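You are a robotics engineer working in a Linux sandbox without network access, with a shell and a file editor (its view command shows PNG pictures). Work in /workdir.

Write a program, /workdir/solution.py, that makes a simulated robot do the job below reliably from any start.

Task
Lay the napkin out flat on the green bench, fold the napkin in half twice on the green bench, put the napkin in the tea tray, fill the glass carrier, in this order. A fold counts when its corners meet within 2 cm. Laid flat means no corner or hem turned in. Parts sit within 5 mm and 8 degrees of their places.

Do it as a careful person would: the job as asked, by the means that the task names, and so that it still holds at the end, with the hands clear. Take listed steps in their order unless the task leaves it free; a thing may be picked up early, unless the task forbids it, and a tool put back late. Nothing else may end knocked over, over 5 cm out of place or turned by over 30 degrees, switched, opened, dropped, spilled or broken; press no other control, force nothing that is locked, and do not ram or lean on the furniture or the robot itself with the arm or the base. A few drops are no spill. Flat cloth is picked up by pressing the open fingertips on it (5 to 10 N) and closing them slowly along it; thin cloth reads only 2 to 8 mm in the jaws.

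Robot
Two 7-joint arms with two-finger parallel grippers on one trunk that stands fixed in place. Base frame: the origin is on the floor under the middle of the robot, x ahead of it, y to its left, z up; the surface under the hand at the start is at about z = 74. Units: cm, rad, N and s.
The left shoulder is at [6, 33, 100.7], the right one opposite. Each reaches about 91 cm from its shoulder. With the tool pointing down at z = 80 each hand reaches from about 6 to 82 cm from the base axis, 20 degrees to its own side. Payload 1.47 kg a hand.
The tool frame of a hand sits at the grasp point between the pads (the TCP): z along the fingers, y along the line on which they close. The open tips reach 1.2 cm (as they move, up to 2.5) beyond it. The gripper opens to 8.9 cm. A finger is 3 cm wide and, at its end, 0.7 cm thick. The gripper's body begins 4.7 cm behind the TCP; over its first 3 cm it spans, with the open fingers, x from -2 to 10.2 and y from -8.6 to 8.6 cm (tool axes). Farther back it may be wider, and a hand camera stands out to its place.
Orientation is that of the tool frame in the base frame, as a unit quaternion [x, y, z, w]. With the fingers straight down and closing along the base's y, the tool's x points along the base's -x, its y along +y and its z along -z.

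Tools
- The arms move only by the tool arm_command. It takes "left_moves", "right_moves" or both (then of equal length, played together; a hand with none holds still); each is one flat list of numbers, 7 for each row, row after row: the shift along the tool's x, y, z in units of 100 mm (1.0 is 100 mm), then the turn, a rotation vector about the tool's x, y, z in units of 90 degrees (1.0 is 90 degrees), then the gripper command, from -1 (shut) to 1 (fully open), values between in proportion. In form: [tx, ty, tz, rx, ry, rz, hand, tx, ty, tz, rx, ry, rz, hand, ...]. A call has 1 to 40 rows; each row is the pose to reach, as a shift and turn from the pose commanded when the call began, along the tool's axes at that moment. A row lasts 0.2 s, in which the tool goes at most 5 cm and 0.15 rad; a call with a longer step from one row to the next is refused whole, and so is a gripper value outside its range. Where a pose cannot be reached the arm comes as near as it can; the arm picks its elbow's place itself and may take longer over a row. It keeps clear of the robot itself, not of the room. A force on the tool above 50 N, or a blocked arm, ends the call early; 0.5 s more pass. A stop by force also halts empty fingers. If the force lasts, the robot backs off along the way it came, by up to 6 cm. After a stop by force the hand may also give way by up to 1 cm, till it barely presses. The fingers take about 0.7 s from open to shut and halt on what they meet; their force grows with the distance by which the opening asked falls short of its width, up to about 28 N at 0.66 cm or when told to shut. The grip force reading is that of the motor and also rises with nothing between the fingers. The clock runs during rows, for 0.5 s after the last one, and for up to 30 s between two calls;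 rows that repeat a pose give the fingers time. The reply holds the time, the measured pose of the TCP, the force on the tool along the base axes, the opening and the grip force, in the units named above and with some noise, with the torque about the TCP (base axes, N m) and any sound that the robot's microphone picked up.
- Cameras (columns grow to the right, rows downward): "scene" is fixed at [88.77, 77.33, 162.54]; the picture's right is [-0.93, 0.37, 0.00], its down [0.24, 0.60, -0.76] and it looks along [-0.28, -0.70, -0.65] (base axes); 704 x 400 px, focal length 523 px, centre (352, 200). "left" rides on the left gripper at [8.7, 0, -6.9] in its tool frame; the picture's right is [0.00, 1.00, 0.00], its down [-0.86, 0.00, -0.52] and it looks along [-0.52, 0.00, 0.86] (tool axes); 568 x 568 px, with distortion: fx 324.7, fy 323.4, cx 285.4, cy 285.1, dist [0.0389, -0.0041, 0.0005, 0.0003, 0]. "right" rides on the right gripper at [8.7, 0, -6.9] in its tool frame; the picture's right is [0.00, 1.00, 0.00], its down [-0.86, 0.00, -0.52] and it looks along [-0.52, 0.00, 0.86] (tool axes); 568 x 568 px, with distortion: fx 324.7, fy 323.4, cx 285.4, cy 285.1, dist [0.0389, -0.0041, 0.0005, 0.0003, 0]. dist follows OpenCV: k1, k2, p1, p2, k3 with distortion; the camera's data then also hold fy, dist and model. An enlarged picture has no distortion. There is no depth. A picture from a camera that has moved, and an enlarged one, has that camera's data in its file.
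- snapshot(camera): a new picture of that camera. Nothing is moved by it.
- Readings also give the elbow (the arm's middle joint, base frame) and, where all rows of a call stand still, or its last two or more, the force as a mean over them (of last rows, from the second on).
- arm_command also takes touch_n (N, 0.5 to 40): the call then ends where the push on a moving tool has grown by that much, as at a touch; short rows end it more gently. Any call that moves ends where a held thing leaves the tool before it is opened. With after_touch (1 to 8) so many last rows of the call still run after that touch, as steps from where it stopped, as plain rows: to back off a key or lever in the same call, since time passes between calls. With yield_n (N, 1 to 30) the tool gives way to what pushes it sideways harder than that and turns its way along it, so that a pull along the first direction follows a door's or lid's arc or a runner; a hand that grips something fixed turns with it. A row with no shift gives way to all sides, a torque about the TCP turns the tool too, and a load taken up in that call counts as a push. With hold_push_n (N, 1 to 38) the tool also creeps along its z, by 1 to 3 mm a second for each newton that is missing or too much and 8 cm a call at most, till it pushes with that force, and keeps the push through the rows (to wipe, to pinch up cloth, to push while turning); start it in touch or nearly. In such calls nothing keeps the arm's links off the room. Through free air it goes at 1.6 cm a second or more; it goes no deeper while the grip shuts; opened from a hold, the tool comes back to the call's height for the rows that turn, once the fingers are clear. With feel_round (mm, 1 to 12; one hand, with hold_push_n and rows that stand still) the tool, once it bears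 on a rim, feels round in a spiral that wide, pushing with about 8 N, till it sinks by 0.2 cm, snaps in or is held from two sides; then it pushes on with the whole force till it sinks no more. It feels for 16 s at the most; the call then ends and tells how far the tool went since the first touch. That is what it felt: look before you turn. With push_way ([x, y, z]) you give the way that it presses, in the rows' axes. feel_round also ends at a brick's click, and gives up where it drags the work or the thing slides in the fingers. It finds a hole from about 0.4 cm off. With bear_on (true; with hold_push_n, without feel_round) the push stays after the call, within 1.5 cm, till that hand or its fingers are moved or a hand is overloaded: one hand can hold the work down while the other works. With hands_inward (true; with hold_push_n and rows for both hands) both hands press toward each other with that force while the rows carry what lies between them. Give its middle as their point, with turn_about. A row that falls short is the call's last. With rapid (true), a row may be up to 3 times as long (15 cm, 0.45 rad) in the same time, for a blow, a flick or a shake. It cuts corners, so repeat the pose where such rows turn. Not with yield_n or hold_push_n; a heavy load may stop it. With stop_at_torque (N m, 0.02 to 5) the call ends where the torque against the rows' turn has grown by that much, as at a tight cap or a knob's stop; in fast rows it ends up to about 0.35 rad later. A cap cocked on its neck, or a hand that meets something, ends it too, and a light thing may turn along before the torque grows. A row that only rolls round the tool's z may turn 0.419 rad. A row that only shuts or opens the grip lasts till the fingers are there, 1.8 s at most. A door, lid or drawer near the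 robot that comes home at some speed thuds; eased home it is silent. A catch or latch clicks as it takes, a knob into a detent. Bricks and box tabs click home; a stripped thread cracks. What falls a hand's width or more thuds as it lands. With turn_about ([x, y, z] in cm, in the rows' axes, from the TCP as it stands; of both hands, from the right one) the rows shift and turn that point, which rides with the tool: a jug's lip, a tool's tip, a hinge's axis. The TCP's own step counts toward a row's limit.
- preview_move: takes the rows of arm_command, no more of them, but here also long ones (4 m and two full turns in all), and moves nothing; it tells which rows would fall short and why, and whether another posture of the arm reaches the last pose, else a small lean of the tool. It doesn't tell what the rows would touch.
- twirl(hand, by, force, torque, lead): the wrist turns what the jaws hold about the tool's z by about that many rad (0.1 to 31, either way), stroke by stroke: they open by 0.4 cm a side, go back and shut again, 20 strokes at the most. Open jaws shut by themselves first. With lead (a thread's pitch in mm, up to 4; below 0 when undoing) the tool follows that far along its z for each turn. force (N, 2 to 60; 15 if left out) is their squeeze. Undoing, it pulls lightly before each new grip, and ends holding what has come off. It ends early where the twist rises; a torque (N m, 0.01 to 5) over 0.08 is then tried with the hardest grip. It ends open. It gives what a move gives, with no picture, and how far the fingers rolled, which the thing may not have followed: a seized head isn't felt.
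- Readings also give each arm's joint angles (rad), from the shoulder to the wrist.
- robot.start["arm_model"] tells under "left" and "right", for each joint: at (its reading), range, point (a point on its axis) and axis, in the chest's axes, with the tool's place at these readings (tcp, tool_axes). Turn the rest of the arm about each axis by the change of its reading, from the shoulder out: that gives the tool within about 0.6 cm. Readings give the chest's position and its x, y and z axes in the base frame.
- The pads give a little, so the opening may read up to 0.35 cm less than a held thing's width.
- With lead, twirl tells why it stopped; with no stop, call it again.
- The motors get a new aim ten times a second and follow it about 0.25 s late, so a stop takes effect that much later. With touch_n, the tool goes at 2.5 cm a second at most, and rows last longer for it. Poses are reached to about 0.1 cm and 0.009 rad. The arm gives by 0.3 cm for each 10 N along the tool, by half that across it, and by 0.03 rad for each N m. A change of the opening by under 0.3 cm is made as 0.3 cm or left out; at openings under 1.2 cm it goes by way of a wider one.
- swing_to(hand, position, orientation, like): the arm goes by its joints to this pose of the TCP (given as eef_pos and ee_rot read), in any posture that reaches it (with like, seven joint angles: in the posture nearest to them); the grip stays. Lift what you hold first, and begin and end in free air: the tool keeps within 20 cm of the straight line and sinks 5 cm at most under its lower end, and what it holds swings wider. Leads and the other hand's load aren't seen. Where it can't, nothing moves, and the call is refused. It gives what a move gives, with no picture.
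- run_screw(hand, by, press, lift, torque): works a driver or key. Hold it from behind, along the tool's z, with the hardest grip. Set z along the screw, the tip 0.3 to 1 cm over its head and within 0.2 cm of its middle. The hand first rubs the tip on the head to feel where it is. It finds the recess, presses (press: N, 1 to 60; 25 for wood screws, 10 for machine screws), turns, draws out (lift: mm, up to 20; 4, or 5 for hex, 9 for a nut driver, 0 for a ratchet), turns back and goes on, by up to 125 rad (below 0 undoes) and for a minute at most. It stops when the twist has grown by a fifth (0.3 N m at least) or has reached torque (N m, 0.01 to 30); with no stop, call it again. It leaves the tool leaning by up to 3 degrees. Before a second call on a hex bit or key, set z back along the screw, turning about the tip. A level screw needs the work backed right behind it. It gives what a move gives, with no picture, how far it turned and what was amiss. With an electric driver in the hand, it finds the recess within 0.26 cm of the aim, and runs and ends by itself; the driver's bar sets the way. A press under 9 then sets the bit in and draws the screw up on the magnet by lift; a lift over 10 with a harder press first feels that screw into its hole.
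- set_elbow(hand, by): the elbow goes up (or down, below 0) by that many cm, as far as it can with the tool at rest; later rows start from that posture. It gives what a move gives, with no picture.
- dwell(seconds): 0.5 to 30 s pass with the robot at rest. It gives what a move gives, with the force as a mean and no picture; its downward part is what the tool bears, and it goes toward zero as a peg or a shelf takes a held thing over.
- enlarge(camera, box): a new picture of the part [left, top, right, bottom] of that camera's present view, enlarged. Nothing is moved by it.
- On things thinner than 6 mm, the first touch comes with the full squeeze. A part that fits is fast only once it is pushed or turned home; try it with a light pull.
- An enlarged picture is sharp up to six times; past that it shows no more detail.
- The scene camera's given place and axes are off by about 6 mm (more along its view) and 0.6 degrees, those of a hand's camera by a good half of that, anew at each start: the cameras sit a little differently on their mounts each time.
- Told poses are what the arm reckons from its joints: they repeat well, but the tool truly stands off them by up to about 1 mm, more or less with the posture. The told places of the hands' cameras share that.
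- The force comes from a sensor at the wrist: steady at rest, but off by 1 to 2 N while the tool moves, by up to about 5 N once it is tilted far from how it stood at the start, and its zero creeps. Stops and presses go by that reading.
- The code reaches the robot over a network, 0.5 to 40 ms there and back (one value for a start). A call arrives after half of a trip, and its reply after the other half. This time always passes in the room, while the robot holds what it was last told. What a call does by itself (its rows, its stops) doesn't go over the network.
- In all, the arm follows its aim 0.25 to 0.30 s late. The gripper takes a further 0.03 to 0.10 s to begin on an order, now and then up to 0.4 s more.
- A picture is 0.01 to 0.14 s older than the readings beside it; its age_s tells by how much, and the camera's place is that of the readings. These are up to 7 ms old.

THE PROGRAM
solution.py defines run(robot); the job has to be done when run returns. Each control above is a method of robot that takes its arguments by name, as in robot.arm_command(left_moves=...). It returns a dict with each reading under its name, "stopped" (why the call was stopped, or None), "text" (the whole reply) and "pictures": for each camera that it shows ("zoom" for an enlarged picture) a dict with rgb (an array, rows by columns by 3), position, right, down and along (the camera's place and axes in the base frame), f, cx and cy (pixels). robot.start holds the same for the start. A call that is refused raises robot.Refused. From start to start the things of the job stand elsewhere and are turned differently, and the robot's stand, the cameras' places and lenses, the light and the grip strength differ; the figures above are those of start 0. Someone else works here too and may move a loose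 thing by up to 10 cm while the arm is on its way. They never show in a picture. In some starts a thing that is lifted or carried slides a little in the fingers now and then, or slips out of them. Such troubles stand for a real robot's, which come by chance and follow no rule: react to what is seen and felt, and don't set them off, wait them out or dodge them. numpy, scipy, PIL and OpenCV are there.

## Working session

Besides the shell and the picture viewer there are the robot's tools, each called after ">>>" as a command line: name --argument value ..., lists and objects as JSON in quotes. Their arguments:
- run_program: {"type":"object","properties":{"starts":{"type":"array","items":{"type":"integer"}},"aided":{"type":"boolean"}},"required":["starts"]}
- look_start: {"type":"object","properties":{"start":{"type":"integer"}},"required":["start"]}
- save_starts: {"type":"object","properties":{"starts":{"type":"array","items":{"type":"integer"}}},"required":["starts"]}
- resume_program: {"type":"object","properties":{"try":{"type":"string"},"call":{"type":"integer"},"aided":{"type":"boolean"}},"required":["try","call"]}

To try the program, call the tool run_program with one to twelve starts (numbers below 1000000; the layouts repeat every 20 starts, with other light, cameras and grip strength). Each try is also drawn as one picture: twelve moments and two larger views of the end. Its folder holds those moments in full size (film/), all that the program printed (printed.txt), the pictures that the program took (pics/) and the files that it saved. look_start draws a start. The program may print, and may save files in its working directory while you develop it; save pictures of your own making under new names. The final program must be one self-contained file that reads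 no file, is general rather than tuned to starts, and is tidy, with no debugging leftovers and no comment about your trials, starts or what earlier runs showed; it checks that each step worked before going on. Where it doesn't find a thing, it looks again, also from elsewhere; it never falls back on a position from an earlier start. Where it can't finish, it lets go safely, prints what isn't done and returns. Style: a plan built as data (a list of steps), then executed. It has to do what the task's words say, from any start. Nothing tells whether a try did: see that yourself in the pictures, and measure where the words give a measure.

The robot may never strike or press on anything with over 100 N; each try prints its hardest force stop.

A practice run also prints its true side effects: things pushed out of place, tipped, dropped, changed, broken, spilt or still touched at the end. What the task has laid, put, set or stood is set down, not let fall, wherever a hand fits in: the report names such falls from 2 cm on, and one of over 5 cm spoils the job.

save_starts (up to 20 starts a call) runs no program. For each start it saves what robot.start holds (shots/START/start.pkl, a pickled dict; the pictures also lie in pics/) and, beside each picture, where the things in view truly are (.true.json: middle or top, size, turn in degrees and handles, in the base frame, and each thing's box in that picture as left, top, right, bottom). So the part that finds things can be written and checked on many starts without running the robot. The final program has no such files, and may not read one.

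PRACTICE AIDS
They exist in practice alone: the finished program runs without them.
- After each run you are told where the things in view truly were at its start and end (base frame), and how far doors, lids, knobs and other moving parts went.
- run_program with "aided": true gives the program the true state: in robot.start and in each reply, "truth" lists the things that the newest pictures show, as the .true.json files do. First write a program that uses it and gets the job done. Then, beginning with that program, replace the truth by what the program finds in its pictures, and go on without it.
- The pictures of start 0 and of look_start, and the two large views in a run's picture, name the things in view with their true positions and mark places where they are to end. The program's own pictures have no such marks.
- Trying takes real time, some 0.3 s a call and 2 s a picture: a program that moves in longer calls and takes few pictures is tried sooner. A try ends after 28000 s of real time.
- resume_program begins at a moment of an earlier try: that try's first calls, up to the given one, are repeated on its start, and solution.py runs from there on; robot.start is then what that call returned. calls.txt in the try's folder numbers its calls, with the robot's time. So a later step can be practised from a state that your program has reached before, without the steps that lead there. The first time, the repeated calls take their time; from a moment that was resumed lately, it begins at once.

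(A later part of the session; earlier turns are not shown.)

View /workdir/viz/a.jpg

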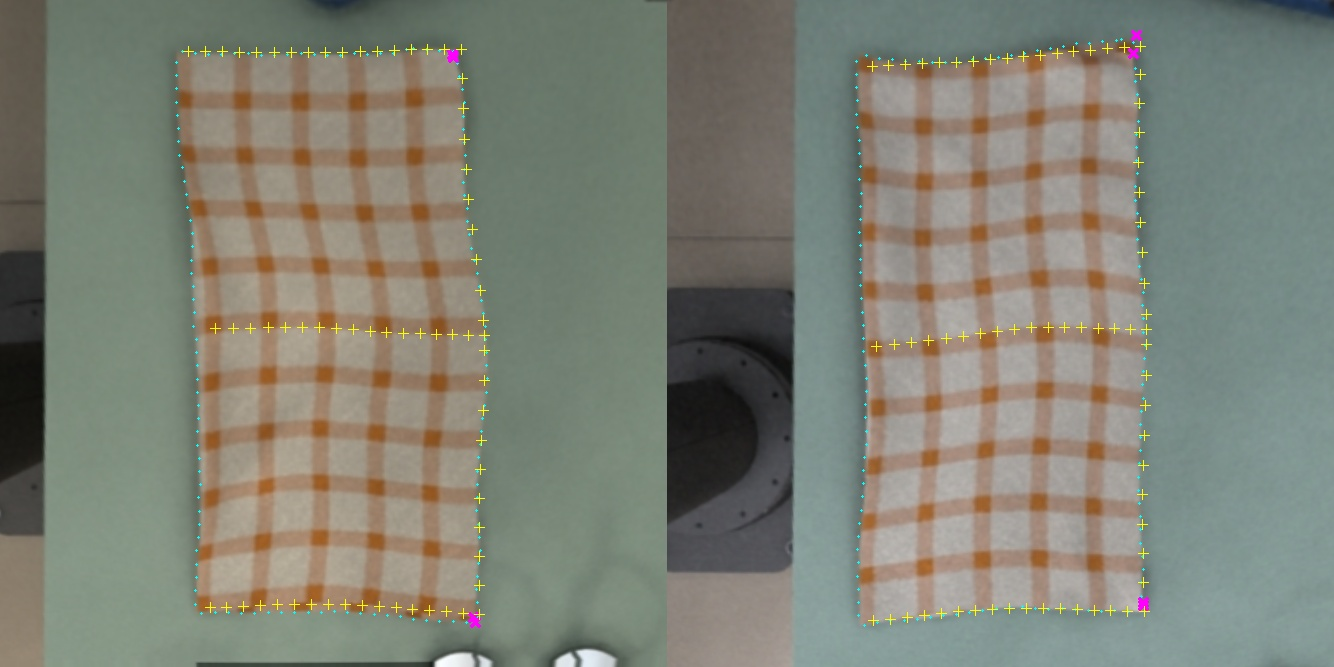

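```bash
cd /workdir && ls -d parts_v*; for v in 10 11 12 13; do echo == $v; sed -n '/def fold_again/,/raise Failure("there is no room for the second/p' parts_v$v/p9_fold.py; done; ls runs | sed 's/_start.*//' | uniq -c | tr '\n' ' '
```

```text
parts_v1
parts_v10
parts_v11
parts_v12
parts_v13
parts_v14
parts_v3
parts_v4
parts_v5
parts_v6
parts_v7
parts_v8
parts_v9
== 10
    def fold_again(self):
        cloths = self.bench.see_both_ways(36, BENCH + 0.4)
        dump_views("strip", cloths, self.way)  # DBG
        at_fold, at_hems = (np.mean([cloth.middle_of_side(self.way + turn) for cloth in cloths], 0)
                            for turn in (0, 180))
        turn = np.mean([cloth.frame(self.way)[1] for cloth in cloths])
        back = EXP["shift2"] * unit(turn - 90)
        trace("   sides", at_fold, at_hems, turn)  # DBG
        for lean in (28, 31, 34):
            holds = {"left": self.fingers.pressing("left", at_fold - 2.4 * unit(turn) + back, turn - 180, OPEN, [lean], 0),
                     "right": self.fingers.pressing("right", at_hems + EXP["hem2"] * unit(turn) + back, turn, OPEN, [0], 0)}
            if None not in holds.values() and are_workable({hand: hold.pose for hand, hold in holds.items()}):
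                middle = np.mean([hold.pose.tip[:2] for hold in holds.values()], 0)
                end = self.runway(holds, middle + 7 * unit(turn + 90), turn + 90, NAPKIN / 2 + 2)
                if end is not None:
                    self.take(holds, self.fingers.gather)
                    return self.drape(holds, end, turn + 90)
        raise Failure("there is no room for the second fold")
== 11
    def fold_again(self):
        cloths = self.bench.see_both_ways(36, BENCH + 0.4)
        dump_views("strip", cloths, self.way)  # DBG
        ends = np.mean([cloth.ends_of_side(self.way + 180) for cloth in cloths], 0)
        turn = heading(ends[1] - ends[0]) % 360 + 90 + EXP["skew2"]
        inside = ends.mean(0) + 8 * unit(turn) + EXP["shift2"] * unit(turn - 90 * EXP["dir2"])
        at_fold, at_hems = (inside + np.mean([cloth.depth(inside, way) for cloth in cloths]) * unit(way)
                            for way in (turn, turn + 180))
        trace("   sides", ends.tolist(), at_fold, at_hems, turn)  # DBG
        for lean in (28, 31, 34):
            holds = {"left": self.fingers.pressing("left", at_fold - 2.4 * unit(turn), turn - 180, EXP["open2"], [lean], 0),
                     "right": self.fingers.pressing("right", at_hems + EXP["hem2"] * unit(turn), turn, EXP["open2"], [0], 0)}
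            if None not in holds.values() and are_workable({hand: hold.pose for hand, hold in holds.items()}):
                middle = np.mean([hold.pose.tip[:2] for hold in holds.values()], 0)
                holds["right"].trail = EXP["trail2"]
                for hold in holds.values():
                    hold.way = turn - 90 if EXP["asym"] else None
                way = turn + 90 * EXP["dir2"]
                end = self.runway(holds, middle + 7 * unit(way), way, NAPKIN / 2 + 2)
                if end is not None:
                    self.take(holds, self.fingers.gather)
                    return self.drape(holds, end, way)
        raise Failure("there is no room for the second fold")
== 12
    def fold_again(self):
        cloths = self.bench.see_both_ways(36, BENCH + 0.4)
        dump_views("strip", cloths, self.way)  # DBG
        ends = np.mean([cloth.ends_of_side(self.way + 180) for cloth in cloths], 0)
        turn = heading(ends[1] - ends[0]) % 360 + 90 + EXP["skew2"]
        inside = ends.mean(0) + 8 * unit(turn) + EXP["shift2"] * unit(turn - 90 * EXP["dir2"])
        at_fold, at_hems = (inside + np.mean([cloth.depth(inside, way) for cloth in cloths]) * unit(way)
                            for way in (turn, turn + 180))
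        trace("   sides", ends.tolist(), at_fold, at_hems, turn)  # DBG
        for lean in (28, 31, 34):
            holds = {"left": self.fingers.pressing("left", at_fold - 2.4 * unit(turn), turn - 180, EXP["open2"], [lean], 0),
                     "right": self.fingers.pressing("right", at_hems + EXP["hem2"] * unit(turn), turn, EXP["open2"], [0], 0)}
            if None not in holds.values() and are_workable({hand: hold.pose for hand, hold in holds.items()}):
                middle = np.mean([hold.pose.tip[:2] for hold in holds.values()], 0)
                holds["right"].trail = EXP["trail2"]
                for hold in holds.values():
                    hold.way = turn - 90 if EXP["asym"] else None
                way = turn + 90 * EXP["dir2"]
                end = self.runway(holds, middle + 7 * unit(way), way, NAPKIN / 2 + 2)
                if end is not None:
                    self.take(holds, self.fingers.gather)
                    return self.drape(holds, end, way)
        raise Failure("there is no room for the second fold")
== 13
    def fold_again(self):
        ends = np.mean([cloth.ends_of_side(self.way + 180) for cloth in self.seen], 0)
        turn = heading(ends[1] - ends[0]) % 360 + 90
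        inside = ends.mean(0) + 8 * unit(turn) + EXP["shift2"] * unit(turn - 90)
        at_fold, at_hems = (inside + np.mean([cloth.depth(inside, way) for cloth in self.seen]) * unit(way)
                            for way in (turn, turn + 180))
        trace("   sides", ends.tolist(), at_fold, at_hems, turn)  # DBG
        for lean in (28, 31, 34):
            holds = {"left": self.fingers.pressing("left", at_fold - 2.4 * unit(turn), turn - 180, GATHER, [lean], 0),
                     "right": self.fingers.pressing("right", at_hems + EXP["hem2"] * unit(turn), turn, GATHER, [0], 0)}
            if None not in holds.values() and are_workable({hand: hold.pose for hand, hold in holds.items()}):
                middle, way = np.mean([hold.pose.tip[:2] for hold in holds.values()], 0), turn + 90
                holds["right"].trail = 45
                end = self.runway(holds, middle + 7 * unit(way), way, NAPKIN / 2 + 2)
                if end is not None:
                    self.take(holds, self.fingers.gather)
                    return self.drape(holds, end, way, [(RUN - 1, 1.2, 2.0), (12, -2.3, 2.0)])
        raise Failure("there is no room for the second fold")
      1 002       1 003       6 004       1 005       1 006       1 007       1 008       8 009       1 010       6 011       4 012      12 013       1 014       1 015       1 016      12 017       1 018      12 019      12 020      12 021       1 022       1 023       1 024      12 025      12 026      12 027      12 028       1 029       1 030       1 031       1 032       1 033       1 034       1 035       1 036       1 037       1 038       1 039       1 040       1 041       1 042       1 043       1 044       1 045       1 046       1 047       1 048       1 049       1 050       1 051       1 052      12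 053       1 054       1 055       1 056       1 057       1 058       1 059       1 060       1 061       1 062       1 063       1 064       1 065       1 066       1 067       1 068       1 069       1 070       1 071       1 072       1 073      12 074       1 075      12 076 
```

```bash
cd /workdir && for d in runs/05[3-9]* runs/06* runs/07[0-5]*; do f=$d/log.txt; [ -f $f ] && grep -q "fold2 " $f && echo $d $(grep -m1 EXP $f | cut -c1-200) $(grep " shut " $f | sed 's/.*shut \(\[[^]]*\]\).*/\1/' | tr '\n' ' ') $(grep -E " (fold2|tray) " $f | sed 's/.*pairs//' | tr '\n' ' '); done
```

```text
runs/053_start100 43 EXP {tries: 9, until: 560, shift1: 0.0, shift2: 0.0, hem2: 0.8, push2: 10, aside3: 2.5, skew: 0.6} [0.32, 0.32] [0.8] [0.51 1.17 1.9] [1.16 1.68 2.51]
runs/053_start81 32 EXP {tries: 9, until: 560, shift1: 0.0, shift2: 0.0, hem2: 1.4, push2: 10, aside3: 2.5, skew: 0.6} [0.32, 0.36] [1.04] [0.72, 1.04] [0.33 1.17 3.] [0.84 0.93 2.14] [3.07 3.37 10.31]
runs/053_start82 17 EXP {tries: 9, until: 560, shift1: 0.0, shift2: 0.0, hem2: 0.8, push2: 10, aside3: 2.5, skew: 0.6} [0.34, 0.23] [1.12 2.87 6.1]
runs/053_start84 40 EXP {tries: 9, until: 560, shift1: 0.0, shift2: 0.0, hem2: 1.4, push2: 8, aside3: 2.5, skew: 0.6} [0.92, 0.96] [1.31 7.72 12.18]
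runs/053_start86 16 EXP {tries: 9, until: 560, shift1: 0.0, shift2: 0.0, hem2: 0.8, push2: 10, aside3: 1.0, skew: 0.6} [0.45, 0.35] [0.45] [0.3 1.08 3.11] [0.61 1. 3.85]
runs/053_start94 35 EXP {tries: 9, until: 560, shift1: 0.0, shift2: 0.0, hem2: 0.8, push2: 8, aside3: 2.5, skew: 0.6} [0.68, 0.33] [0.4] 274 tray now [43.4 -59.37 14.05] [44.14 -59.45 13.9] 328 tray now [44. -59.73 14.26] [43.4 -59.37 14.05] [1.06 1.44 2.17] [0.73 1.12 1.84]
runs/053_start95 19 EXP {tries: 9, until: 560, shift1: 0.0, shift2: 0.0, hem2: 0.8, push2: 10, aside3: 1.0, skew: 0.6} [0.99, 0.29] [0.99 1.94 4.32]
runs/053_start97 17 EXP {tries: 9, until: 560, shift1: 0.0, shift2: 0.0, hem2: 0.8, push2: 10, aside3: 2.5, skew: 0.6} [0.33, 0.3] [0.63] [0.33, 0.22] [0.96] [0.62 1.5 2.61] [0.71 1.22 2.71] [0.36 1.02 1.84] [0.36 0.45 1.22]
runs/053_start99 18 EXP {tries: 9, until: 560, shift1: 0.0, shift2: 0.0, hem2: 1.4, push2: 10, aside3: 1.0, skew: 0.6} [1.15, 0.26] [0.3 1.85 7.85]
runs/054_start97 [0.37, 0.3] [0.62 1.1 2.65]
runs/055_start95 [0.35, 0.24] [0.79 1.06 2.41]
runs/056_start97 [0.67, 0.41] [0.81 1.08 3.92]
runs/057_start95 [1.03, 0.29] [1.06 1.77 3.38]
runs/058_start97 [0.37, 0.37] [0.67 1.8 2.59]
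runs/059_start95 [0.92, 0.33] [0.78 1.7 2.74]
runs/060_start97 [0.41, 0.22] [0.64 1.2 2.28]
runs/061_start95 [0.29, 0.24] [0.36 1. 2.25]
runs/062_start97 [0.41, 0.33] [0.5 0.97 2.22]
runs/064_start95 [0.29, 0.33] [0.57 1.59 3.61]
runs/066_start97 [0.81, 0.33] [0.81 1.32 3.25]
runs/067_start97 [0.3, 0.93] [0.24 1.48 3.47]
runs/068_start97 [0.3, 0.22] [1.15] [0.44] [0.96 1.02 2.21] [0.91 1.34 2.17] 230 MOVED tea tray [49.9, -42.3, 75.1] 0 call 50 [0.79 0.94 2.21] 266 tray now [49.89 -42.25 -23.49] [47.51 -45.61 -23.4]
runs/074_start103 46 EXP {until: 830, shift1: 0.6, shift2: 0.35, hem2: 1.2, dskew: 0.6, aside3: 1.2, open3: 8.3} [0.29, 0.29] [1.33 2.02 5.11]
runs/074_start106 18 EXP {until: 830, shift1: 0.6, shift2: -0.15, hem2: 1.2, dskew: 0.6, aside3: 3.0, open3: 8.3} [0.27, 0.23] [1.09, 0.23] [1.21 1.21 4.58] [1.22 1.4 4.96]
runs/074_start107 18 EXP {until: 830, shift1: 0.3, shift2: 0.35, hem2: 1.2, dskew: 0.6, aside3: 3.0, open3: 8.9} [0.67, 0.2] [1.23 1.88 5.]
runs/074_start113 45 EXP {until: 830, shift1: 0.3, shift2: 0.35, hem2: 1.2, dskew: 0.6, aside3: 3.0, open3: 8.3} [0.33, 0.33] [1.02 1.5 2.9]
runs/074_start117 39 EXP {until: 830, shift1: 0.3, shift2: -0.15, hem2: 1.2, dskew: -0.6, aside3: 1.2, open3: 8.9} [0.28, 0.2] [1.65 1.86 5.55]
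```

```bash
cd /workdir && ls -lt --time-style=+%H:%M dev/*.py | awk '{print $6,$7,$5}' | tac | tr '\n' ';'; echo; grep -l -i -E "classic|cfold|c_fold|c-fold" dev/*.py parts_v*/*.py; ls -ld --time-style=+%H:%M runs/0[0-5]*/ | awk '{print $6,$7}' | sed 's/runs.//' | awk -F_ '!s[$1]++' | tr '\n' ';'
```

```text
07:08 dev/mont.py 884;07:17 dev/e2.py 643;07:25 dev/e3.py 930;07:29 dev/e4.py 622;07:33 dev/room.py 1396;07:34 dev/xlib.py 5706;07:34 dev/e5.py 690;07:39 dev/t1.py 886;07:40 dev/e6.py 1027;07:42 dev/t2.py 964;07:49 dev/vx.py 206;07:54 dev/load.py 255;08:01 dev/e7.py 894;08:04 dev/build.py 491;08:18 dev/x2.py 2109;09:08 dev/xl.py 1414;09:08 dev/x3.py 2283;09:37 dev/sheet.py 659;10:00 dev/xm.py 2703;10:00 dev/x4.py 1859;11:09 dev/stock.py 2562;11:09 dev/x1.py 453;11:30 dev/chain.py 4043;11:31 dev/opt.py 1456;11:40 dev/opt2.py 1035;11:50 dev/t4.py 1218;11:51 dev/x5.py 5590;12:38 dev/t5.py 949;12:47 dev/draw.py 814;12:47 dev/x6.py 880;13:17 dev/t6.py 995;13:19 dev/t7.py 787;13:24 dev/ed.py 308;13:24 dev/x7.py 1118;13:24 dev/t3.py 850;14:08 dev/pick.py 954;14:14 dev/x8.py 2130;14:14 dev/t8.py 1295;14:51 dev/a8.py 1804;14:52 dev/a9.py 775;14:52 dev/pick2.py 741;14:53 dev/b8.py 2203;14:53 dev/c8.py 462;14:58 dev/x9.py 2100;15:03 dev/t9.py 1090;15:40 dev/f9.py 810;15:46 dev/g9.py 1318;15:49 dev/r1.py 801;16:02 dev/ss.py 391;16:17 dev/r0.py 1169;16:17 dev/r2.py 774;16:22 dev/mm.py 402;16:22 dev/r3.py 1470;16:32 dev/u1.py 1201;16:33 dev/r4.py 2455;16:42 dev/r4lib.py 1458;16:59 dev/r5.py 939;17:06 dev/r6.py 2070;17:20 dev/r7.py 1046;17:28 dev/r8.py 1413;17:34 dev/r9.py 2003;17:43 dev/t10.py 563;17:46 dev/x10.py 1262;17:50 dev/mock.py 2851;18:45 dev/mkrs.py 1346;19:36 dev/lv.py 387;19:52 dev/r10.py 409;20:03 dev/r11.py 1855;20:16 dev/h9.py 1626;20:20 dev/k1.py 1233;20:28 dev/k2.py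 1521;20:33 dev/s91.py 337;20:33 dev/e1.py 1000;20:41 dev/dbg.py 3769;20:41 dev/t11.py 2483;20:41 dev/rs.py 1360;21:13 dev/x20.py 438;21:20 dev/x21.py 1363;22:14 dev/short.py 1100;22:16 dev/f1.py 1380;22:16 dev/f2.py 1182;22:22 dev/f3.py 1802;22:27 dev/r20.py 307;22:41 dev/exp.py 37;22:41 dev/t12.py 1885;22:42 dev/t13.py 1030;22:43 dev/x22.py 1309;22:43 dev/t14.py 580;23:11 dev/s2.py 1502;23:12 dev/f4.py 1693;23:15 dev/g1.py 2336;23:16 dev/g2.py 775;
07:10 002_start0/;07:13 003_start0/;07:19 004_start1/;07:25 005_start13/;07:29 006_start13/;07:32 007_start13/;07:36 008_start13/;07:41 009_start21/;07:42 009_start34/;08:02 010_start6/;08:11 011_start0/;08:09 011_start1/;08:10 011_start2/;08:15 011_start7/;08:20 012_start0/;08:41 013_start0/;08:49 013_start1/;08:37 013_start10/;08:39 013_start11/;08:42 013_start2/;08:45 013_start3/;08:46 013_start4/;08:43 013_start9/;09:05 014_start4/;09:19 015_start0/;09:31 016_start9/;09:50 017_start0/;09:47 017_start1/;09:51 017_start10/;09:52 017_start7/;09:49 017_start9/;10:06 018_start4/;10:30 019_start0/;10:31 019_start1/;10:32 019_start2/;10:33 019_start5/;10:58 020_start0/;10:59 020_start1/;11:02 020_start10/;11:00 020_start11/;11:03 020_start2/;11:01 020_start9/;11:18 021_start0/;11:27 021_start1/;11:23 021_start5/;11:21 021_start6/;11:25 021_start8/;11:28 021_start9/;12:05 022_start0/;12:19 023_start6/;12:36 024_start10/;12:56 025_start0/;13:02 025_start10/;12:55 025_start12/;13:01 025_start14/;13:13 025_start15/;12:58 025_start18/;13:05 025_start6/;12:59 025_start7/;13:00 025_start9/;13:28 026_start40/;13:51 026_start41/;13:53 026_start42/;13:58 026_start43/;13:57 026_start45/;13:52 026_start46/;13:55 026_start47/;13:59 026_start51/;14:48 027_start52/;14:46 027_start53/;14:47 027_start56/;14:45 027_start57/;14:50 027_start62/;15:36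 028_start64/;15:35 028_start66/;15:34 028_start67/;15:40 028_start68/;15:37 028_start69/;15:39 028_start72/;15:14 028_start74/;16:02 029_start69/;16:10 030_start69/;16:14 031_start69/;16:15 032_start69/;16:19 033_start69/;16:22 034_start69/;16:25 035_start69/;16:29 036_start69/;16:37 037_start69/;16:40 038_start69/;16:48 039_start69/;16:51 040_start69/;16:55 041_start69/;16:58 042_start69/;17:02 043_start69/;17:05 044_start69/;17:13 045_start69/;17:16 046_start69/;17:23 047_start69/;17:25 048_start69/;17:30 049_start69/;17:32 050_start69/;17:37 051_start69/;17:40 052_start69/;18:26 053_start100/;18:22 053_start81/;18:23 053_start82/;18:27 053_start84/;18:21 053_start86/;18:18 053_start87/;18:17 053_start88/;18:05 053_start91/;18:28 053_start97/;18:56 054_start97/;19:14 055_start95/;19:20 056_start97/;19:23 057_start95/;19:27 058_start97/;19:32 059_start95/;
```

```bash
cd /workdir && for f in r1 r2 r3 r4lib r4 r5 r6 r7 r8 r9; do echo "#### $f"; cat dev/$f.py; done | cut -c1-230; for d in runs/0{29,3?,4?,50,51,52}_*; do echo $d $(grep pairs $d/log.txt | sed 's/^[0-9]* *\([a-z0-9]*\).*pairs/\1/' | tr '\n' ' ' | cut -c1-300); done
```

```text
#### r1
def run(robot):
    arms,b=restore(robot); F=Folder(arms,b); f=F.fingers; h='right'
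    for y,op,push in ((-24.3,5,4),(-15,5,10),(-34,8.2,5)):
        hold=f.pressing(h,np.array([48.0,y]),180,op); f.approach({h:hold})
        arms.move({h:hold.pose.raised(1.4)},{h:hold.pose.raised(0.25),'step':0.5})
        d=arms.pose(h)
        arms.move({h:d,'rows':3},{h:d.but(grip=op/2),'rows':3},hold_push_n=push); shot(arms,h,'half')
        d=arms.pose(h); arms.move({h:d.but(grip=0.0),'rows':3},hold_push_n=push); shot(arms,h,'shut')
        d=arms.pose(h); arms.move({h:d.raised(3)},step=1.5); shot(arms,h,'up3')
        arms.move({h:d.raised(8)},step=1.5); arms.reading=arms.robot.dwell(seconds=1.5); shot(arms,h,'up8')
        arms.move({h:d.raised(3)},step=1.5); f.iron({h:hold}); shot(arms,h,'ironed')
#### r2
def run(robot):
    arms,b=restore(robot); F=Folder(arms,b); f=F.fingers; h='right'; k=ticket()
    op,push=((8.9,10),(6.5,14))[k%2]; trace('VARIANT',op,push)
    hold=f.pressing(h,np.array([47.8,-24.3]),180,op); f.approach({h:hold})
    arms.move({h:hold.pose.raised(1.4)},{h:hold.pose.raised(0.25),'step':0.5})
    d=arms.pose(h); arms.move({h:d,'rows':3},hold_push_n=push); peek(arms,h,'down')
    for g in (op-2.5,op/2-0.5,1.6):
        d=arms.pose(h); arms.move({h:d.but(grip=g),'rows':2},hold_push_n=push); peek(arms,h,'g%.1f'%g)
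    d=arms.pose(h); arms.move({h:d.raised(0.5)},{h:d.raised(0.5).but(grip=0.0)}); peek(arms,h,'shut')
    d=arms.pose(h); arms.move({h:d.raised(3)},step=1.5); peek(arms,h,'up3')
    arms.move({h:d.raised(8)},step=2.5); peek(arms,h,'up8')
#### r3
def gather(arms,h,hold,push,mid):
    op=hold.pose.grip
    arms.move({h:hold.pose.raised(1.4)},{h:hold.pose.raised(0.25),'step':0.5})
    d=arms.pose(h); arms.move({h:d,'rows':3},{h:d.but(grip=mid),'rows':5},hold_push_n=push); note(arms,h,'gathered')
    d=arms.pose(h); arms.move({h:d.raised(0.5)},{h:d.raised(0.5).but(grip=0.0)}); note(arms,h,'shut')
def run(robot):
    arms,b=restore(robot); F=Folder(arms,b); f=F.fingers; h='right'; k=ticket()
    op,push,mid,x=((6.5,12,1.6,41.7),(8.9,10,1.6,42.7),(5.0,12,1.6,42.7))[k%3]; trace('VARIANT',op,push,mid,x)
    hold=f.pressing(h,np.array([x,-24.3]),180,op); f.approach({h:hold})
    gather(arms,h,hold,push,mid)
    way=270; end=np.array([x,-33.0]); hang=(NAPKIN-op)/2
    P=lambda rest,height,lean=0:{h:tips_pose(h,end-rest*unit(way),height,180,0.0,-lean*unit(way))}
    arms.move({h:arms.pose(h).over(hang+3)},P(RUN,hang+3),step=3.5); arms.reading=arms.robot.dwell(seconds=1.0); trace_gaps('hung')
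    im=arms.robot.snapshot(camera='scene')['pictures']['scene']; v=View(im); c=v.pixels(arms.pose(h).tip-(0,0,7)).astype(int)
    save(cv2.resize(np.ascontiguousarray(im['rgb'][max(0,c[1]-60):c[1]+60,c[0]-60:c[0]+60,::-1]),(400,400),interpolation=cv2.INTER_CUBIC),'hung'); shot(arms,h,'hung')
    arms.move(P(RUN-1,hang+1.2),P(12,hang-2.3),P(0,0.6,20),step=2.0); trace_gaps('landed'); shot(arms,h,'landed')
    F.let_go({h:hold},way,BENCH,op/2)
    trace_fold("fold2", b.see_napkin(height=30, z=BENCH + 0.6), F.way)
#### r4lib
def gather(arms,holds,push,mid):
    arms.move({h:k.pose.raised(1.4) for h,k in holds.items()},{**{h:k.pose.raised(0.25) for h,k in holds.items()},'step':0.5})
    d={h:arms.pose(h) for h in holds}; arms.move({**d,'rows':3},{**{h:p.but(grip=mid) for h,p in d.items()},'rows':5},hold_push_n=push); trace('gathered',[arms.width(h) for h in holds],own().tolist())
    d={h:arms.pose(h).raised(0.5) for h in holds}; arms.move(d,{h:p.but(grip=0.0) for h,p in d.items()}); trace('shut',[arms.width(h) for h in holds],own().tolist())
def scene_shot(arms,tag,at):
    im=arms.robot.snapshot(camera='scene')['pictures']['scene']; v=View(im); c=v.pixels(at).astype(int)
    save(cv2.resize(np.ascontiguousarray(im['rgb'][max(0,c[1]-60):c[1]+60,c[0]-60:c[0]+60,::-1]),(400,400),interpolation=cv2.INTER_CUBIC),tag)
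def lay_over(arms,holds,way,surface):
    u=unit(way); P={h:arms.pose(h) for h in holds}
    op={h:p.but(grip=3.0).over(0.35,surface).tip_at(p.tip[:2]) for h,p in P.items()}
    pl={h:k.pose.grip/2 for h,k in holds.items()}
    up={h:p.but(xy=p.xy+0.5*u,z=p.z+0.6*pl[h]) for h,p in op.items()}
    fw={h:p.but(xy=p.xy+(1.5+0.6*pl[h])*u,z=p.z+0.45*pl[h]) for h,p in op.items()}
    dn={h:p.but(xy=p.xy+(1.5+0.7*pl[h])*u,z=p.z+0.1) for h,p in op.items()}
    arms.move({**op,'rows':3},{**up,'step':1.0},{**fw,'step':1.0},{**dn,'step':0.7}); trace('pressed',[arms.force(h) for h in holds],own().tolist())
    arms.move({h:p.raised(6) for h,p in dn.items()})
#### r4
def gather(arms,holds,push,mid):
    arms.move({h:k.pose.raised(1.4) for h,k in holds.items()},{**{h:k.pose.raised(0.25) for h,k in holds.items()},'step':0.5})
    d={h:arms.pose(h) for h in holds}; arms.move({**d,'rows':3},{**{h:p.but(grip=mid) for h,p in d.items()},'rows':5},hold_push_n=push); trace('gathered',[arms.width(h) for h in holds],own().tolist())
    d={h:arms.pose(h).raised(0.5) for h in holds}; arms.move(d,{h:p.but(grip=0.0) for h,p in d.items()}); trace('shut',[arms.width(h) for h in holds],own().tolist())
def scene_shot(arms,tag,at):
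    im=arms.robot.snapshot(camera='scene')['pictures']['scene']; v=View(im); c=v.pixels(at).astype(int)
    save(cv2.resize(np.ascontiguousarray(im['rgb'][max(0,c[1]-60):c[1]+60,c[0]-60:c[0]+60,::-1]),(400,400),interpolation=cv2.INTER_CUBIC),tag)
def lay_over(arms,holds,way,surface):
    u=unit(way); P={h:arms.pose(h) for h in holds}
    op={h:p.but(grip=3.0).over(0.35,surface).tip_at(p.tip[:2]) for h,p in P.items()}
    pl={h:k.pose.grip/2 for h,k in holds.items()}
    up={h:p.but(xy=p.xy+0.5*u,z=p.z+0.6*pl[h]) for h,p in op.items()}
    fw={h:p.but(xy=p.xy+(1.5+0.6*pl[h])*u,z=p.z+0.45*pl[h]) for h,p in op.items()}
    dn={h:p.but(xy=p.xy+(1.5+0.7*pl[h])*u,z=p.z+0.1) for h,p in op.items()}
    arms.move({**op,'rows':3},{**up,'step':1.0},{**fw,'step':1.0},{**dn,'step':0.7}); trace('pressed',[arms.force(h) for h in holds],own().tolist())
    arms.move({h:p.raised(6) for h,p in dn.items()})
def run(robot):
    arms,b=restore(robot); F=Folder(arms,b); f=F.fingers; k=ticket()
    op,push,mid=((8.9,10,1.6),(7.0,12,1.6))[k%2]; trace('VARIANT',op,push,mid)
    holds={'left':f.pressing('left',np.array([33.2+2.6,-24.4]),0,op,[28],0.0),'right':f.pressing('right',np.array([49.8-0.8,-24.4]),180,op,[0],0.0)}
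    f.approach(holds); gather(arms,holds,push,mid)
    way=270; end=np.array([42.4,-32.0]); hang=(NAPKIN-op)/2
    P=lambda rest,height,lean=0:F.drape_poses(holds,end-rest*unit(way),way,height,lean)
    trace([(p.numbers) for p in P(0,0.6).values()],gap_between(P(0,0.6)),gap_between(P(RUN,hang+3)))
    arms.move(P(7.6,hang+3),P(RUN,hang+3),step=3.5); arms.reading=arms.robot.dwell(seconds=1.0); trace_gaps('hung'); shot(arms,'right','hung')
    arms.move(P(RUN-1,hang+1.2),P(12,hang-2.3),P(0,0.6),step=2.0); trace_gaps('landed'); shot(arms,'right','landed')
    lay_over(arms,holds,way,BENCH); b.napkin=end+(0,5)
    trace_fold("fold2", b.see_napkin(height=30, z=BENCH + 0.6), way)
#### r5
def run(robot):
    arms,b=restore(robot); F=Folder(arms,b); f=F.fingers; k=ticket(); h='right'
    op,inside,push,lean,off=((5.0,3.6,8,4,4.0),(5.0,3.6,8,4,7.0))[k%2]; trace('VARIANT',op,inside,push,lean,off)
    way=270; u=unit(way); edge=np.array([40.66+off,-36.3])
    pose=Pose(0,0,0,180,*(-lean*u),op).over(0).tip_at(edge+(op/2-inside)*u); hold=Hold(pose); holds={h:hold}
    f.approach(holds); gather(arms,holds,push,1.8); peek(arms,h,'shut')
    tray=b.tray[:2]+(off,0)
    at=lambda xy,height,l=0.0:{h:tips_pose(h,xy,height,180,0.0,-l*u)}
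    p=arms.pose(h).tip[:2]
    arms.move(at(p+3*u,3.0,lean),at(tray[:2]-14*u,3.2,20),at(tray[:2]+1*u,3.0,20),step=2.0); trace_gaps('mid')
    arms.move(at(tray[:2]+(9.6-inside)*u,1.1,25),step=2.0); trace_gaps('landed')
    holds={h:Hold(pose.but(grip=2*inside))}
    lay_over(arms,holds,way,TRAY_FLOOR); b.napkin=b.tray[:2]
    trace_fold("tray", b.see_napkin(height=30, z=BENCH + 1.0), way)
#### r6
def side_shot(arms,at,tag):
    h='right'; p=Pose(0,0,0,180,-38,0); eye=np.array([at[0]+22,at[1],BENCH+12]); p=Pose(*(eye-p.axes@CAMERA),180,-38,0)
    scene_shot(arms,tag,at_height(at,BENCH))
def run(robot):
    arms,b=restore(robot); F=Folder(arms,b); f=F.fingers; k=ticket(); h='right'
    arms.grip={'left':0.0,'right':0.0}; way=270; u=unit(way)
    over,lean,off,high=((3.0,30,0.5,1),(0,0,0.5,1))[k%2]; trace('VARIANT',over,lean,off,high)
    P={g:arms.pose(g) for g in HANDS}; base=np.mean([p.tip[:2] for p in P.values()],0); base[0]=40.7+off
    op={g:p.but(grip=3.0).over(0.35).tip_at(p.tip[:2]) for g,p in P.items()}
    stops=[{**op,'rows':3}]
    if over:
        stops+=[{**{g:p.but(xy=p.xy+0.5*u,z=p.z+2.2) for g,p in op.items()},'step':1.0},{**{g:p.but(xy=p.xy+(1.5+over)*u,z=p.z+2.0) for g,p in op.items()},'step':1.0}]
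    arms.move(*stops,{g:p.raised(6) for g,p in stops[-1].items() if g in HANDS})
    b.napkin=base+(0,5); c=b.see_napkin(height=30, z=BENCH + 0.6); trace_fold("fold2",c,way); scene_shot(arms,'scene',at_height(b.napkin,BENCH))
    m,turn,size=c.frame(way); trace('front',m+size[0]/2*u,'base',base)
    g=5.0
    pose=Pose(0,0,0,180,*(-lean*u),g).over(0.25 if lean else 0.7).tip_at(base+(0.9 if lean else 0.3)*u); hold=Hold(pose); holds={h:hold}
    arms.travel({h:pose.but(xy=pose.xy+(4*u if lean else 0)).over(6)}); arms.move({h:pose.but(xy=pose.xy+(3*u if lean else 0))},{h:pose},step=1.5); peek(arms,h,'round')
    arms.move({h:pose.but(grip=0.0,z=pose.z),'rows':5}); peek(arms,h,'shut')
    p=arms.pose(h).tip[:2]; bite=3.8; hang=NAPKIN/2-bite; end=b.tray[:2]+(9.2-bite)*u+(off,0)
    at=lambda rest,height,l=0.0:{h:tips_pose(h,end-rest*u,height,180,0.0,-l*u)}
    arms.move({h:tips_pose(h,p,6,180,0.0,-lean*u)},at(26,hang+2,10),step=2.5); trace_gaps('hung'); shot(arms,h,'hung')
    arms.move(at(20,hang+1.5,10),at(11,hang-2.3,15),at(0,1.1,25),step=2.0); trace_gaps('landed')
    lay_over(arms,{h:Hold(pose.but(grip=2*bite))},way,TRAY_FLOOR); b.napkin=b.tray[:2]
    trace_fold("tray", b.see_napkin(height=30, z=BENCH + 1.0), way)
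#### r7
def run(robot):
    arms,b=restore(robot); F=Folder(arms,b); f=F.fingers; k=ticket(); h='right'
    yaw,op,push,off=((180,8.9,10,(1.0,0.5)),(90,8.9,10,(0.5,1.0)))[k%2]; trace('VARIANT',yaw,op,push,off)
    mid=np.array([40.66,-27.7])+off; 
    pose=Pose(0,0,0,yaw,0,0,op).over(0).tip_at(mid); holds={h:Hold(pose)}
    f.approach(holds); gather(arms,holds,push,2.0); peek(arms,h,'shut')
    at=lambda xy,height:{h:tips_pose(h,xy,height,yaw,0.0)}
    goal=b.tray[:2]+off
    arms.move(at(mid,7),step=2.0); trace_gaps('up'); shot(arms,h,'up'); scene_shot(arms,'up',at_height(mid,80))
    arms.move(at(goal,7),step=3.0); arms.move(at(goal,2.5),at(goal,0.9),step=1.0); trace_gaps('landed'); shot(arms,h,'landed')
    d=arms.pose(h).over(0.3,TRAY_FLOOR); arms.move({h:d},step=0.5); d=arms.pose(h)
    arms.move({h:d,'rows':2},{h:d.but(grip=op).over(0.2,TRAY_FLOOR),'rows':6},hold_push_n=5); trace_gaps('ironed')
    arms.move({h:arms.pose(h).raised(5)},step=2.0); b.napkin=b.tray[:2]
    trace_fold("tray", b.see_napkin(height=30, z=BENCH + 1.0), 270)
#### r8
def iron2(arms,h,op,surface,push,start=0.0,way=None):
    d=arms.pose(h)
    o=(0,0) if way is None else unit(way)
    steps=[{h:d.but(grip=g,xy=d.xy+np.array(o)*(g-start)/2,z=d.z+tip_length(g)-tip_length(start)),'rows':2} for g in np.linspace(start,op,5)[1:]]
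    arms.move({h:d,'rows':2},*steps,{**steps[-1],'rows':2},hold_push_n=push); trace_gaps('ironed %s'%arms.force(h))
def run(robot):
    arms,b=restore(robot); F=Folder(arms,b); f=F.fingers; k=ticket(); h='right'
    yaw,op,push,off,sweep=((180,8.9,10,(2.5,2.0),8),(180,8.9,10,(1.5,-3.0),-9))[k%2]; trace('VARIANT',yaw,op,push,off,sweep)
    mid=np.array([40.66,-27.7])+off; 
    pose=Pose(0,0,0,yaw,0,0,op).over(0).tip_at(mid); holds={h:Hold(pose)}
    f.approach(holds); gather(arms,holds,push,2.0)
    at=lambda xy,height:{h:tips_pose(h,xy,height,yaw,0.0)}
    goal=b.tray[:2]+off; u=np.array([0,np.sign(sweep)]); end=goal-3.0*u
    arms.move(at(mid,8),step=2.0); trace_gaps('up'); shot(arms,h,'up'); scene_shot(arms,'up',at_height(mid,80))
    arms.move(at(end-abs(sweep)*u,8),step=3.0); arms.move(at(end-0.5*abs(sweep)*u,4.5),at(end,1.2),step=1.0); trace_gaps('landed'); shot(arms,h,'landed')
    arms.move({h:arms.pose(h).over(0.7,TRAY_FLOOR)},step=0.5); iron2(arms,h,op,TRAY_FLOOR,6,0.0,90*np.sign(sweep))
    arms.move({h:arms.pose(h).raised(5)},step=2.0); b.napkin=b.tray[:2]
    trace_fold("tray", b.see_napkin(height=30, z=BENCH + 1.0), 270)
#### r9
def iron2(arms,h,op,surface,push,start=0.0,way=None):
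    d=arms.pose(h)
    o=(0,0) if way is None else unit(way)
    steps=[{h:d.but(grip=g,xy=d.xy+np.array(o)*(g-start)/2,z=d.z+tip_length(g)-tip_length(start)),'rows':2} for g in np.linspace(start,op,5)[1:]]
    arms.move({h:d,'rows':2},*steps,{**steps[-1],'rows':2},hold_push_n=push); trace_gaps('ironed %s'%arms.force(h))
def gather2(arms,holds,push,mid):
    arms.move({h:k.pose.raised(1.4) for h,k in holds.items()},{**{h:k.pose.raised(0.25) for h,k in holds.items()},'step':0.5})
    d={h:arms.pose(h) for h in holds}; arms.move({**d,'rows':3},{**{h:holds[h].with_jaws(p,mid) for h,p in d.items()},'rows':7},hold_push_n=push); trace('gathered',[arms.width(h) for h in holds],own().tolist())
    d={h:arms.pose(h).raised(0.5) for h in holds}; arms.move(d,{h:p.but(grip=0.0) for h,p in d.items()}); trace('shut',[arms.width(h) for h in holds],own().tolist())
def run(robot):
    arms,b=restore(robot); F=Folder(arms,b); f=F.fingers; k=ticket(); h='right'
    yaw,op,push,off,sweep=((180,8.9,10,(1.5,-2.5),-9),(180,8.9,7,(2.5,-3.5),-9))[k%2]; trace('VARIANT',yaw,op,push,off,sweep)
    mid=np.array([40.66,-27.7])+off; 
    pose=Pose(0,0,0,yaw,0,0,op).over(0).tip_at(mid); holds={h:Hold(pose,way=270)}
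    f.approach(holds); gather2(arms,holds,push,2.0); mid=arms.pose(h).tip[:2]
    at=lambda xy,height:{h:tips_pose(h,xy,height,yaw,0.0)}
    goal=b.tray[:2]+off; u=np.array([0,np.sign(sweep)]); end=goal-4.0*u
    arms.move(at(mid-2*u,4),at(mid-4*u,9),step=2.0); trace_gaps('up'); shot(arms,h,'up'); scene_shot(arms,'up',at_height(mid,80))
    arms.move(at(end-abs(sweep)*u,9),step=3.0); arms.move(at(end-0.5*abs(sweep)*u,5),at(end,1.2),step=1.0); trace_gaps('landed'); shot(arms,h,'landed')
    arms.move({h:arms.pose(h).over(0.7,TRAY_FLOOR)},step=0.5); iron2(arms,h,op,TRAY_FLOOR,6,0.0,90*np.sign(sweep))
    arms.move({h:arms.pose(h).raised(5)},step=2.0); b.napkin=b.tray[:2]
    trace_fold("tray", b.see_napkin(height=30, z=BENCH + 1.0), 270)
runs/029_start69
runs/030_start69
runs/031_start69
runs/032_start69
runs/033_start69
runs/034_start69
runs/035_start69 hung [1.54 3.19 7.09] landed [1.38 2.43 7.74] fold2 [1.38 2.5 7.68]
runs/036_start69 hung [1.55 1.64 3.91] landed [0.97 1.45 3.47] fold2 [1. 1.45 3.54]
runs/037_start69 hung [0.75 1.48 2.43] landed [0.32 1.17 2.1] fold2 [0.32 1.08 2.02]
runs/038_start69 hung [0.72 1.29 2.68] landed [0.3 0.37 4.18] fold2 [0.51 0.6 3.89]
runs/039_start69 mid [0.7 1.28 3.01] landed [0.61 1.42 3.33] tray [0.61 1.42 3.33]
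runs/040_start69 mid [1.1 1.5 5.28] landed [0.82 1.37 5.14] tray [0.82 1.34 5.06]
runs/041_start69 mid [0.14 1.33 3.75] landed [0.1 1.17 3.98] tray [0.1 1.17 3.98]
runs/042_start69 mid [0.81 1. 2.93] landed [1. 1.17 3.24] tray [1. 1.14 3.19]
runs/043_start69 mid [1.05 1.47 4.81] landed [0.94 1.42 4.86] tray [0.94 1.42 4.86]
runs/044_start69 mid [1.14 1.58 6.22] landed [1.2 1.35 6.35] tray [1.14 1.28 6.24]
runs/045_start69 fold2 [0.32 1.08 2.02] hung [1.52 1.92 5.37] landed [0.86 2.64 6.24] tray [0.95 2.64 6.24]
runs/046_start69 fold2 [0.41 1.22 2.09] hung [0.36 2.08 7.74] landed [0.86 1.83 11.28] tray [0.95 1.75 11.37]
runs/047_start69 up [0.83 1.69 3.82] landed [1.22 1.46 2.02] ironed [1.02 1.14 1.97] tray [1.02 1.14 1.97]
runs/048_start69 up [0.71 1.75 3.87] landed [0.86 2.22 7.92] ironed [0.92 2.34 6.31] tray [0.92 2.43 6.31]
runs/049_start69 up [1.24 1.45 2.93] landed [0.71 1.45 2.69] ironed [0.71 1.33 2.07] tray [0.71 1.33 2.07]
runs/050_start69 up [1.14 1.36 2.58] landed [0.46 0.98 2.12] ironed [0.51 0.95 2.33] tray [0.51 0.95 2.33]
runs/051_start69 up [0.73 1.62 3.78] landed [0.22 0.89 1.9] ironed [0.17 0.95 1.86] tray [0.17 0.95 1.86]
runs/052_start69 up [0.37 0.97 1.9] landed [0.46 0.75 1.99] ironed [0.46 0.67 2.01] tray [0.46 0.67 2.01]
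```

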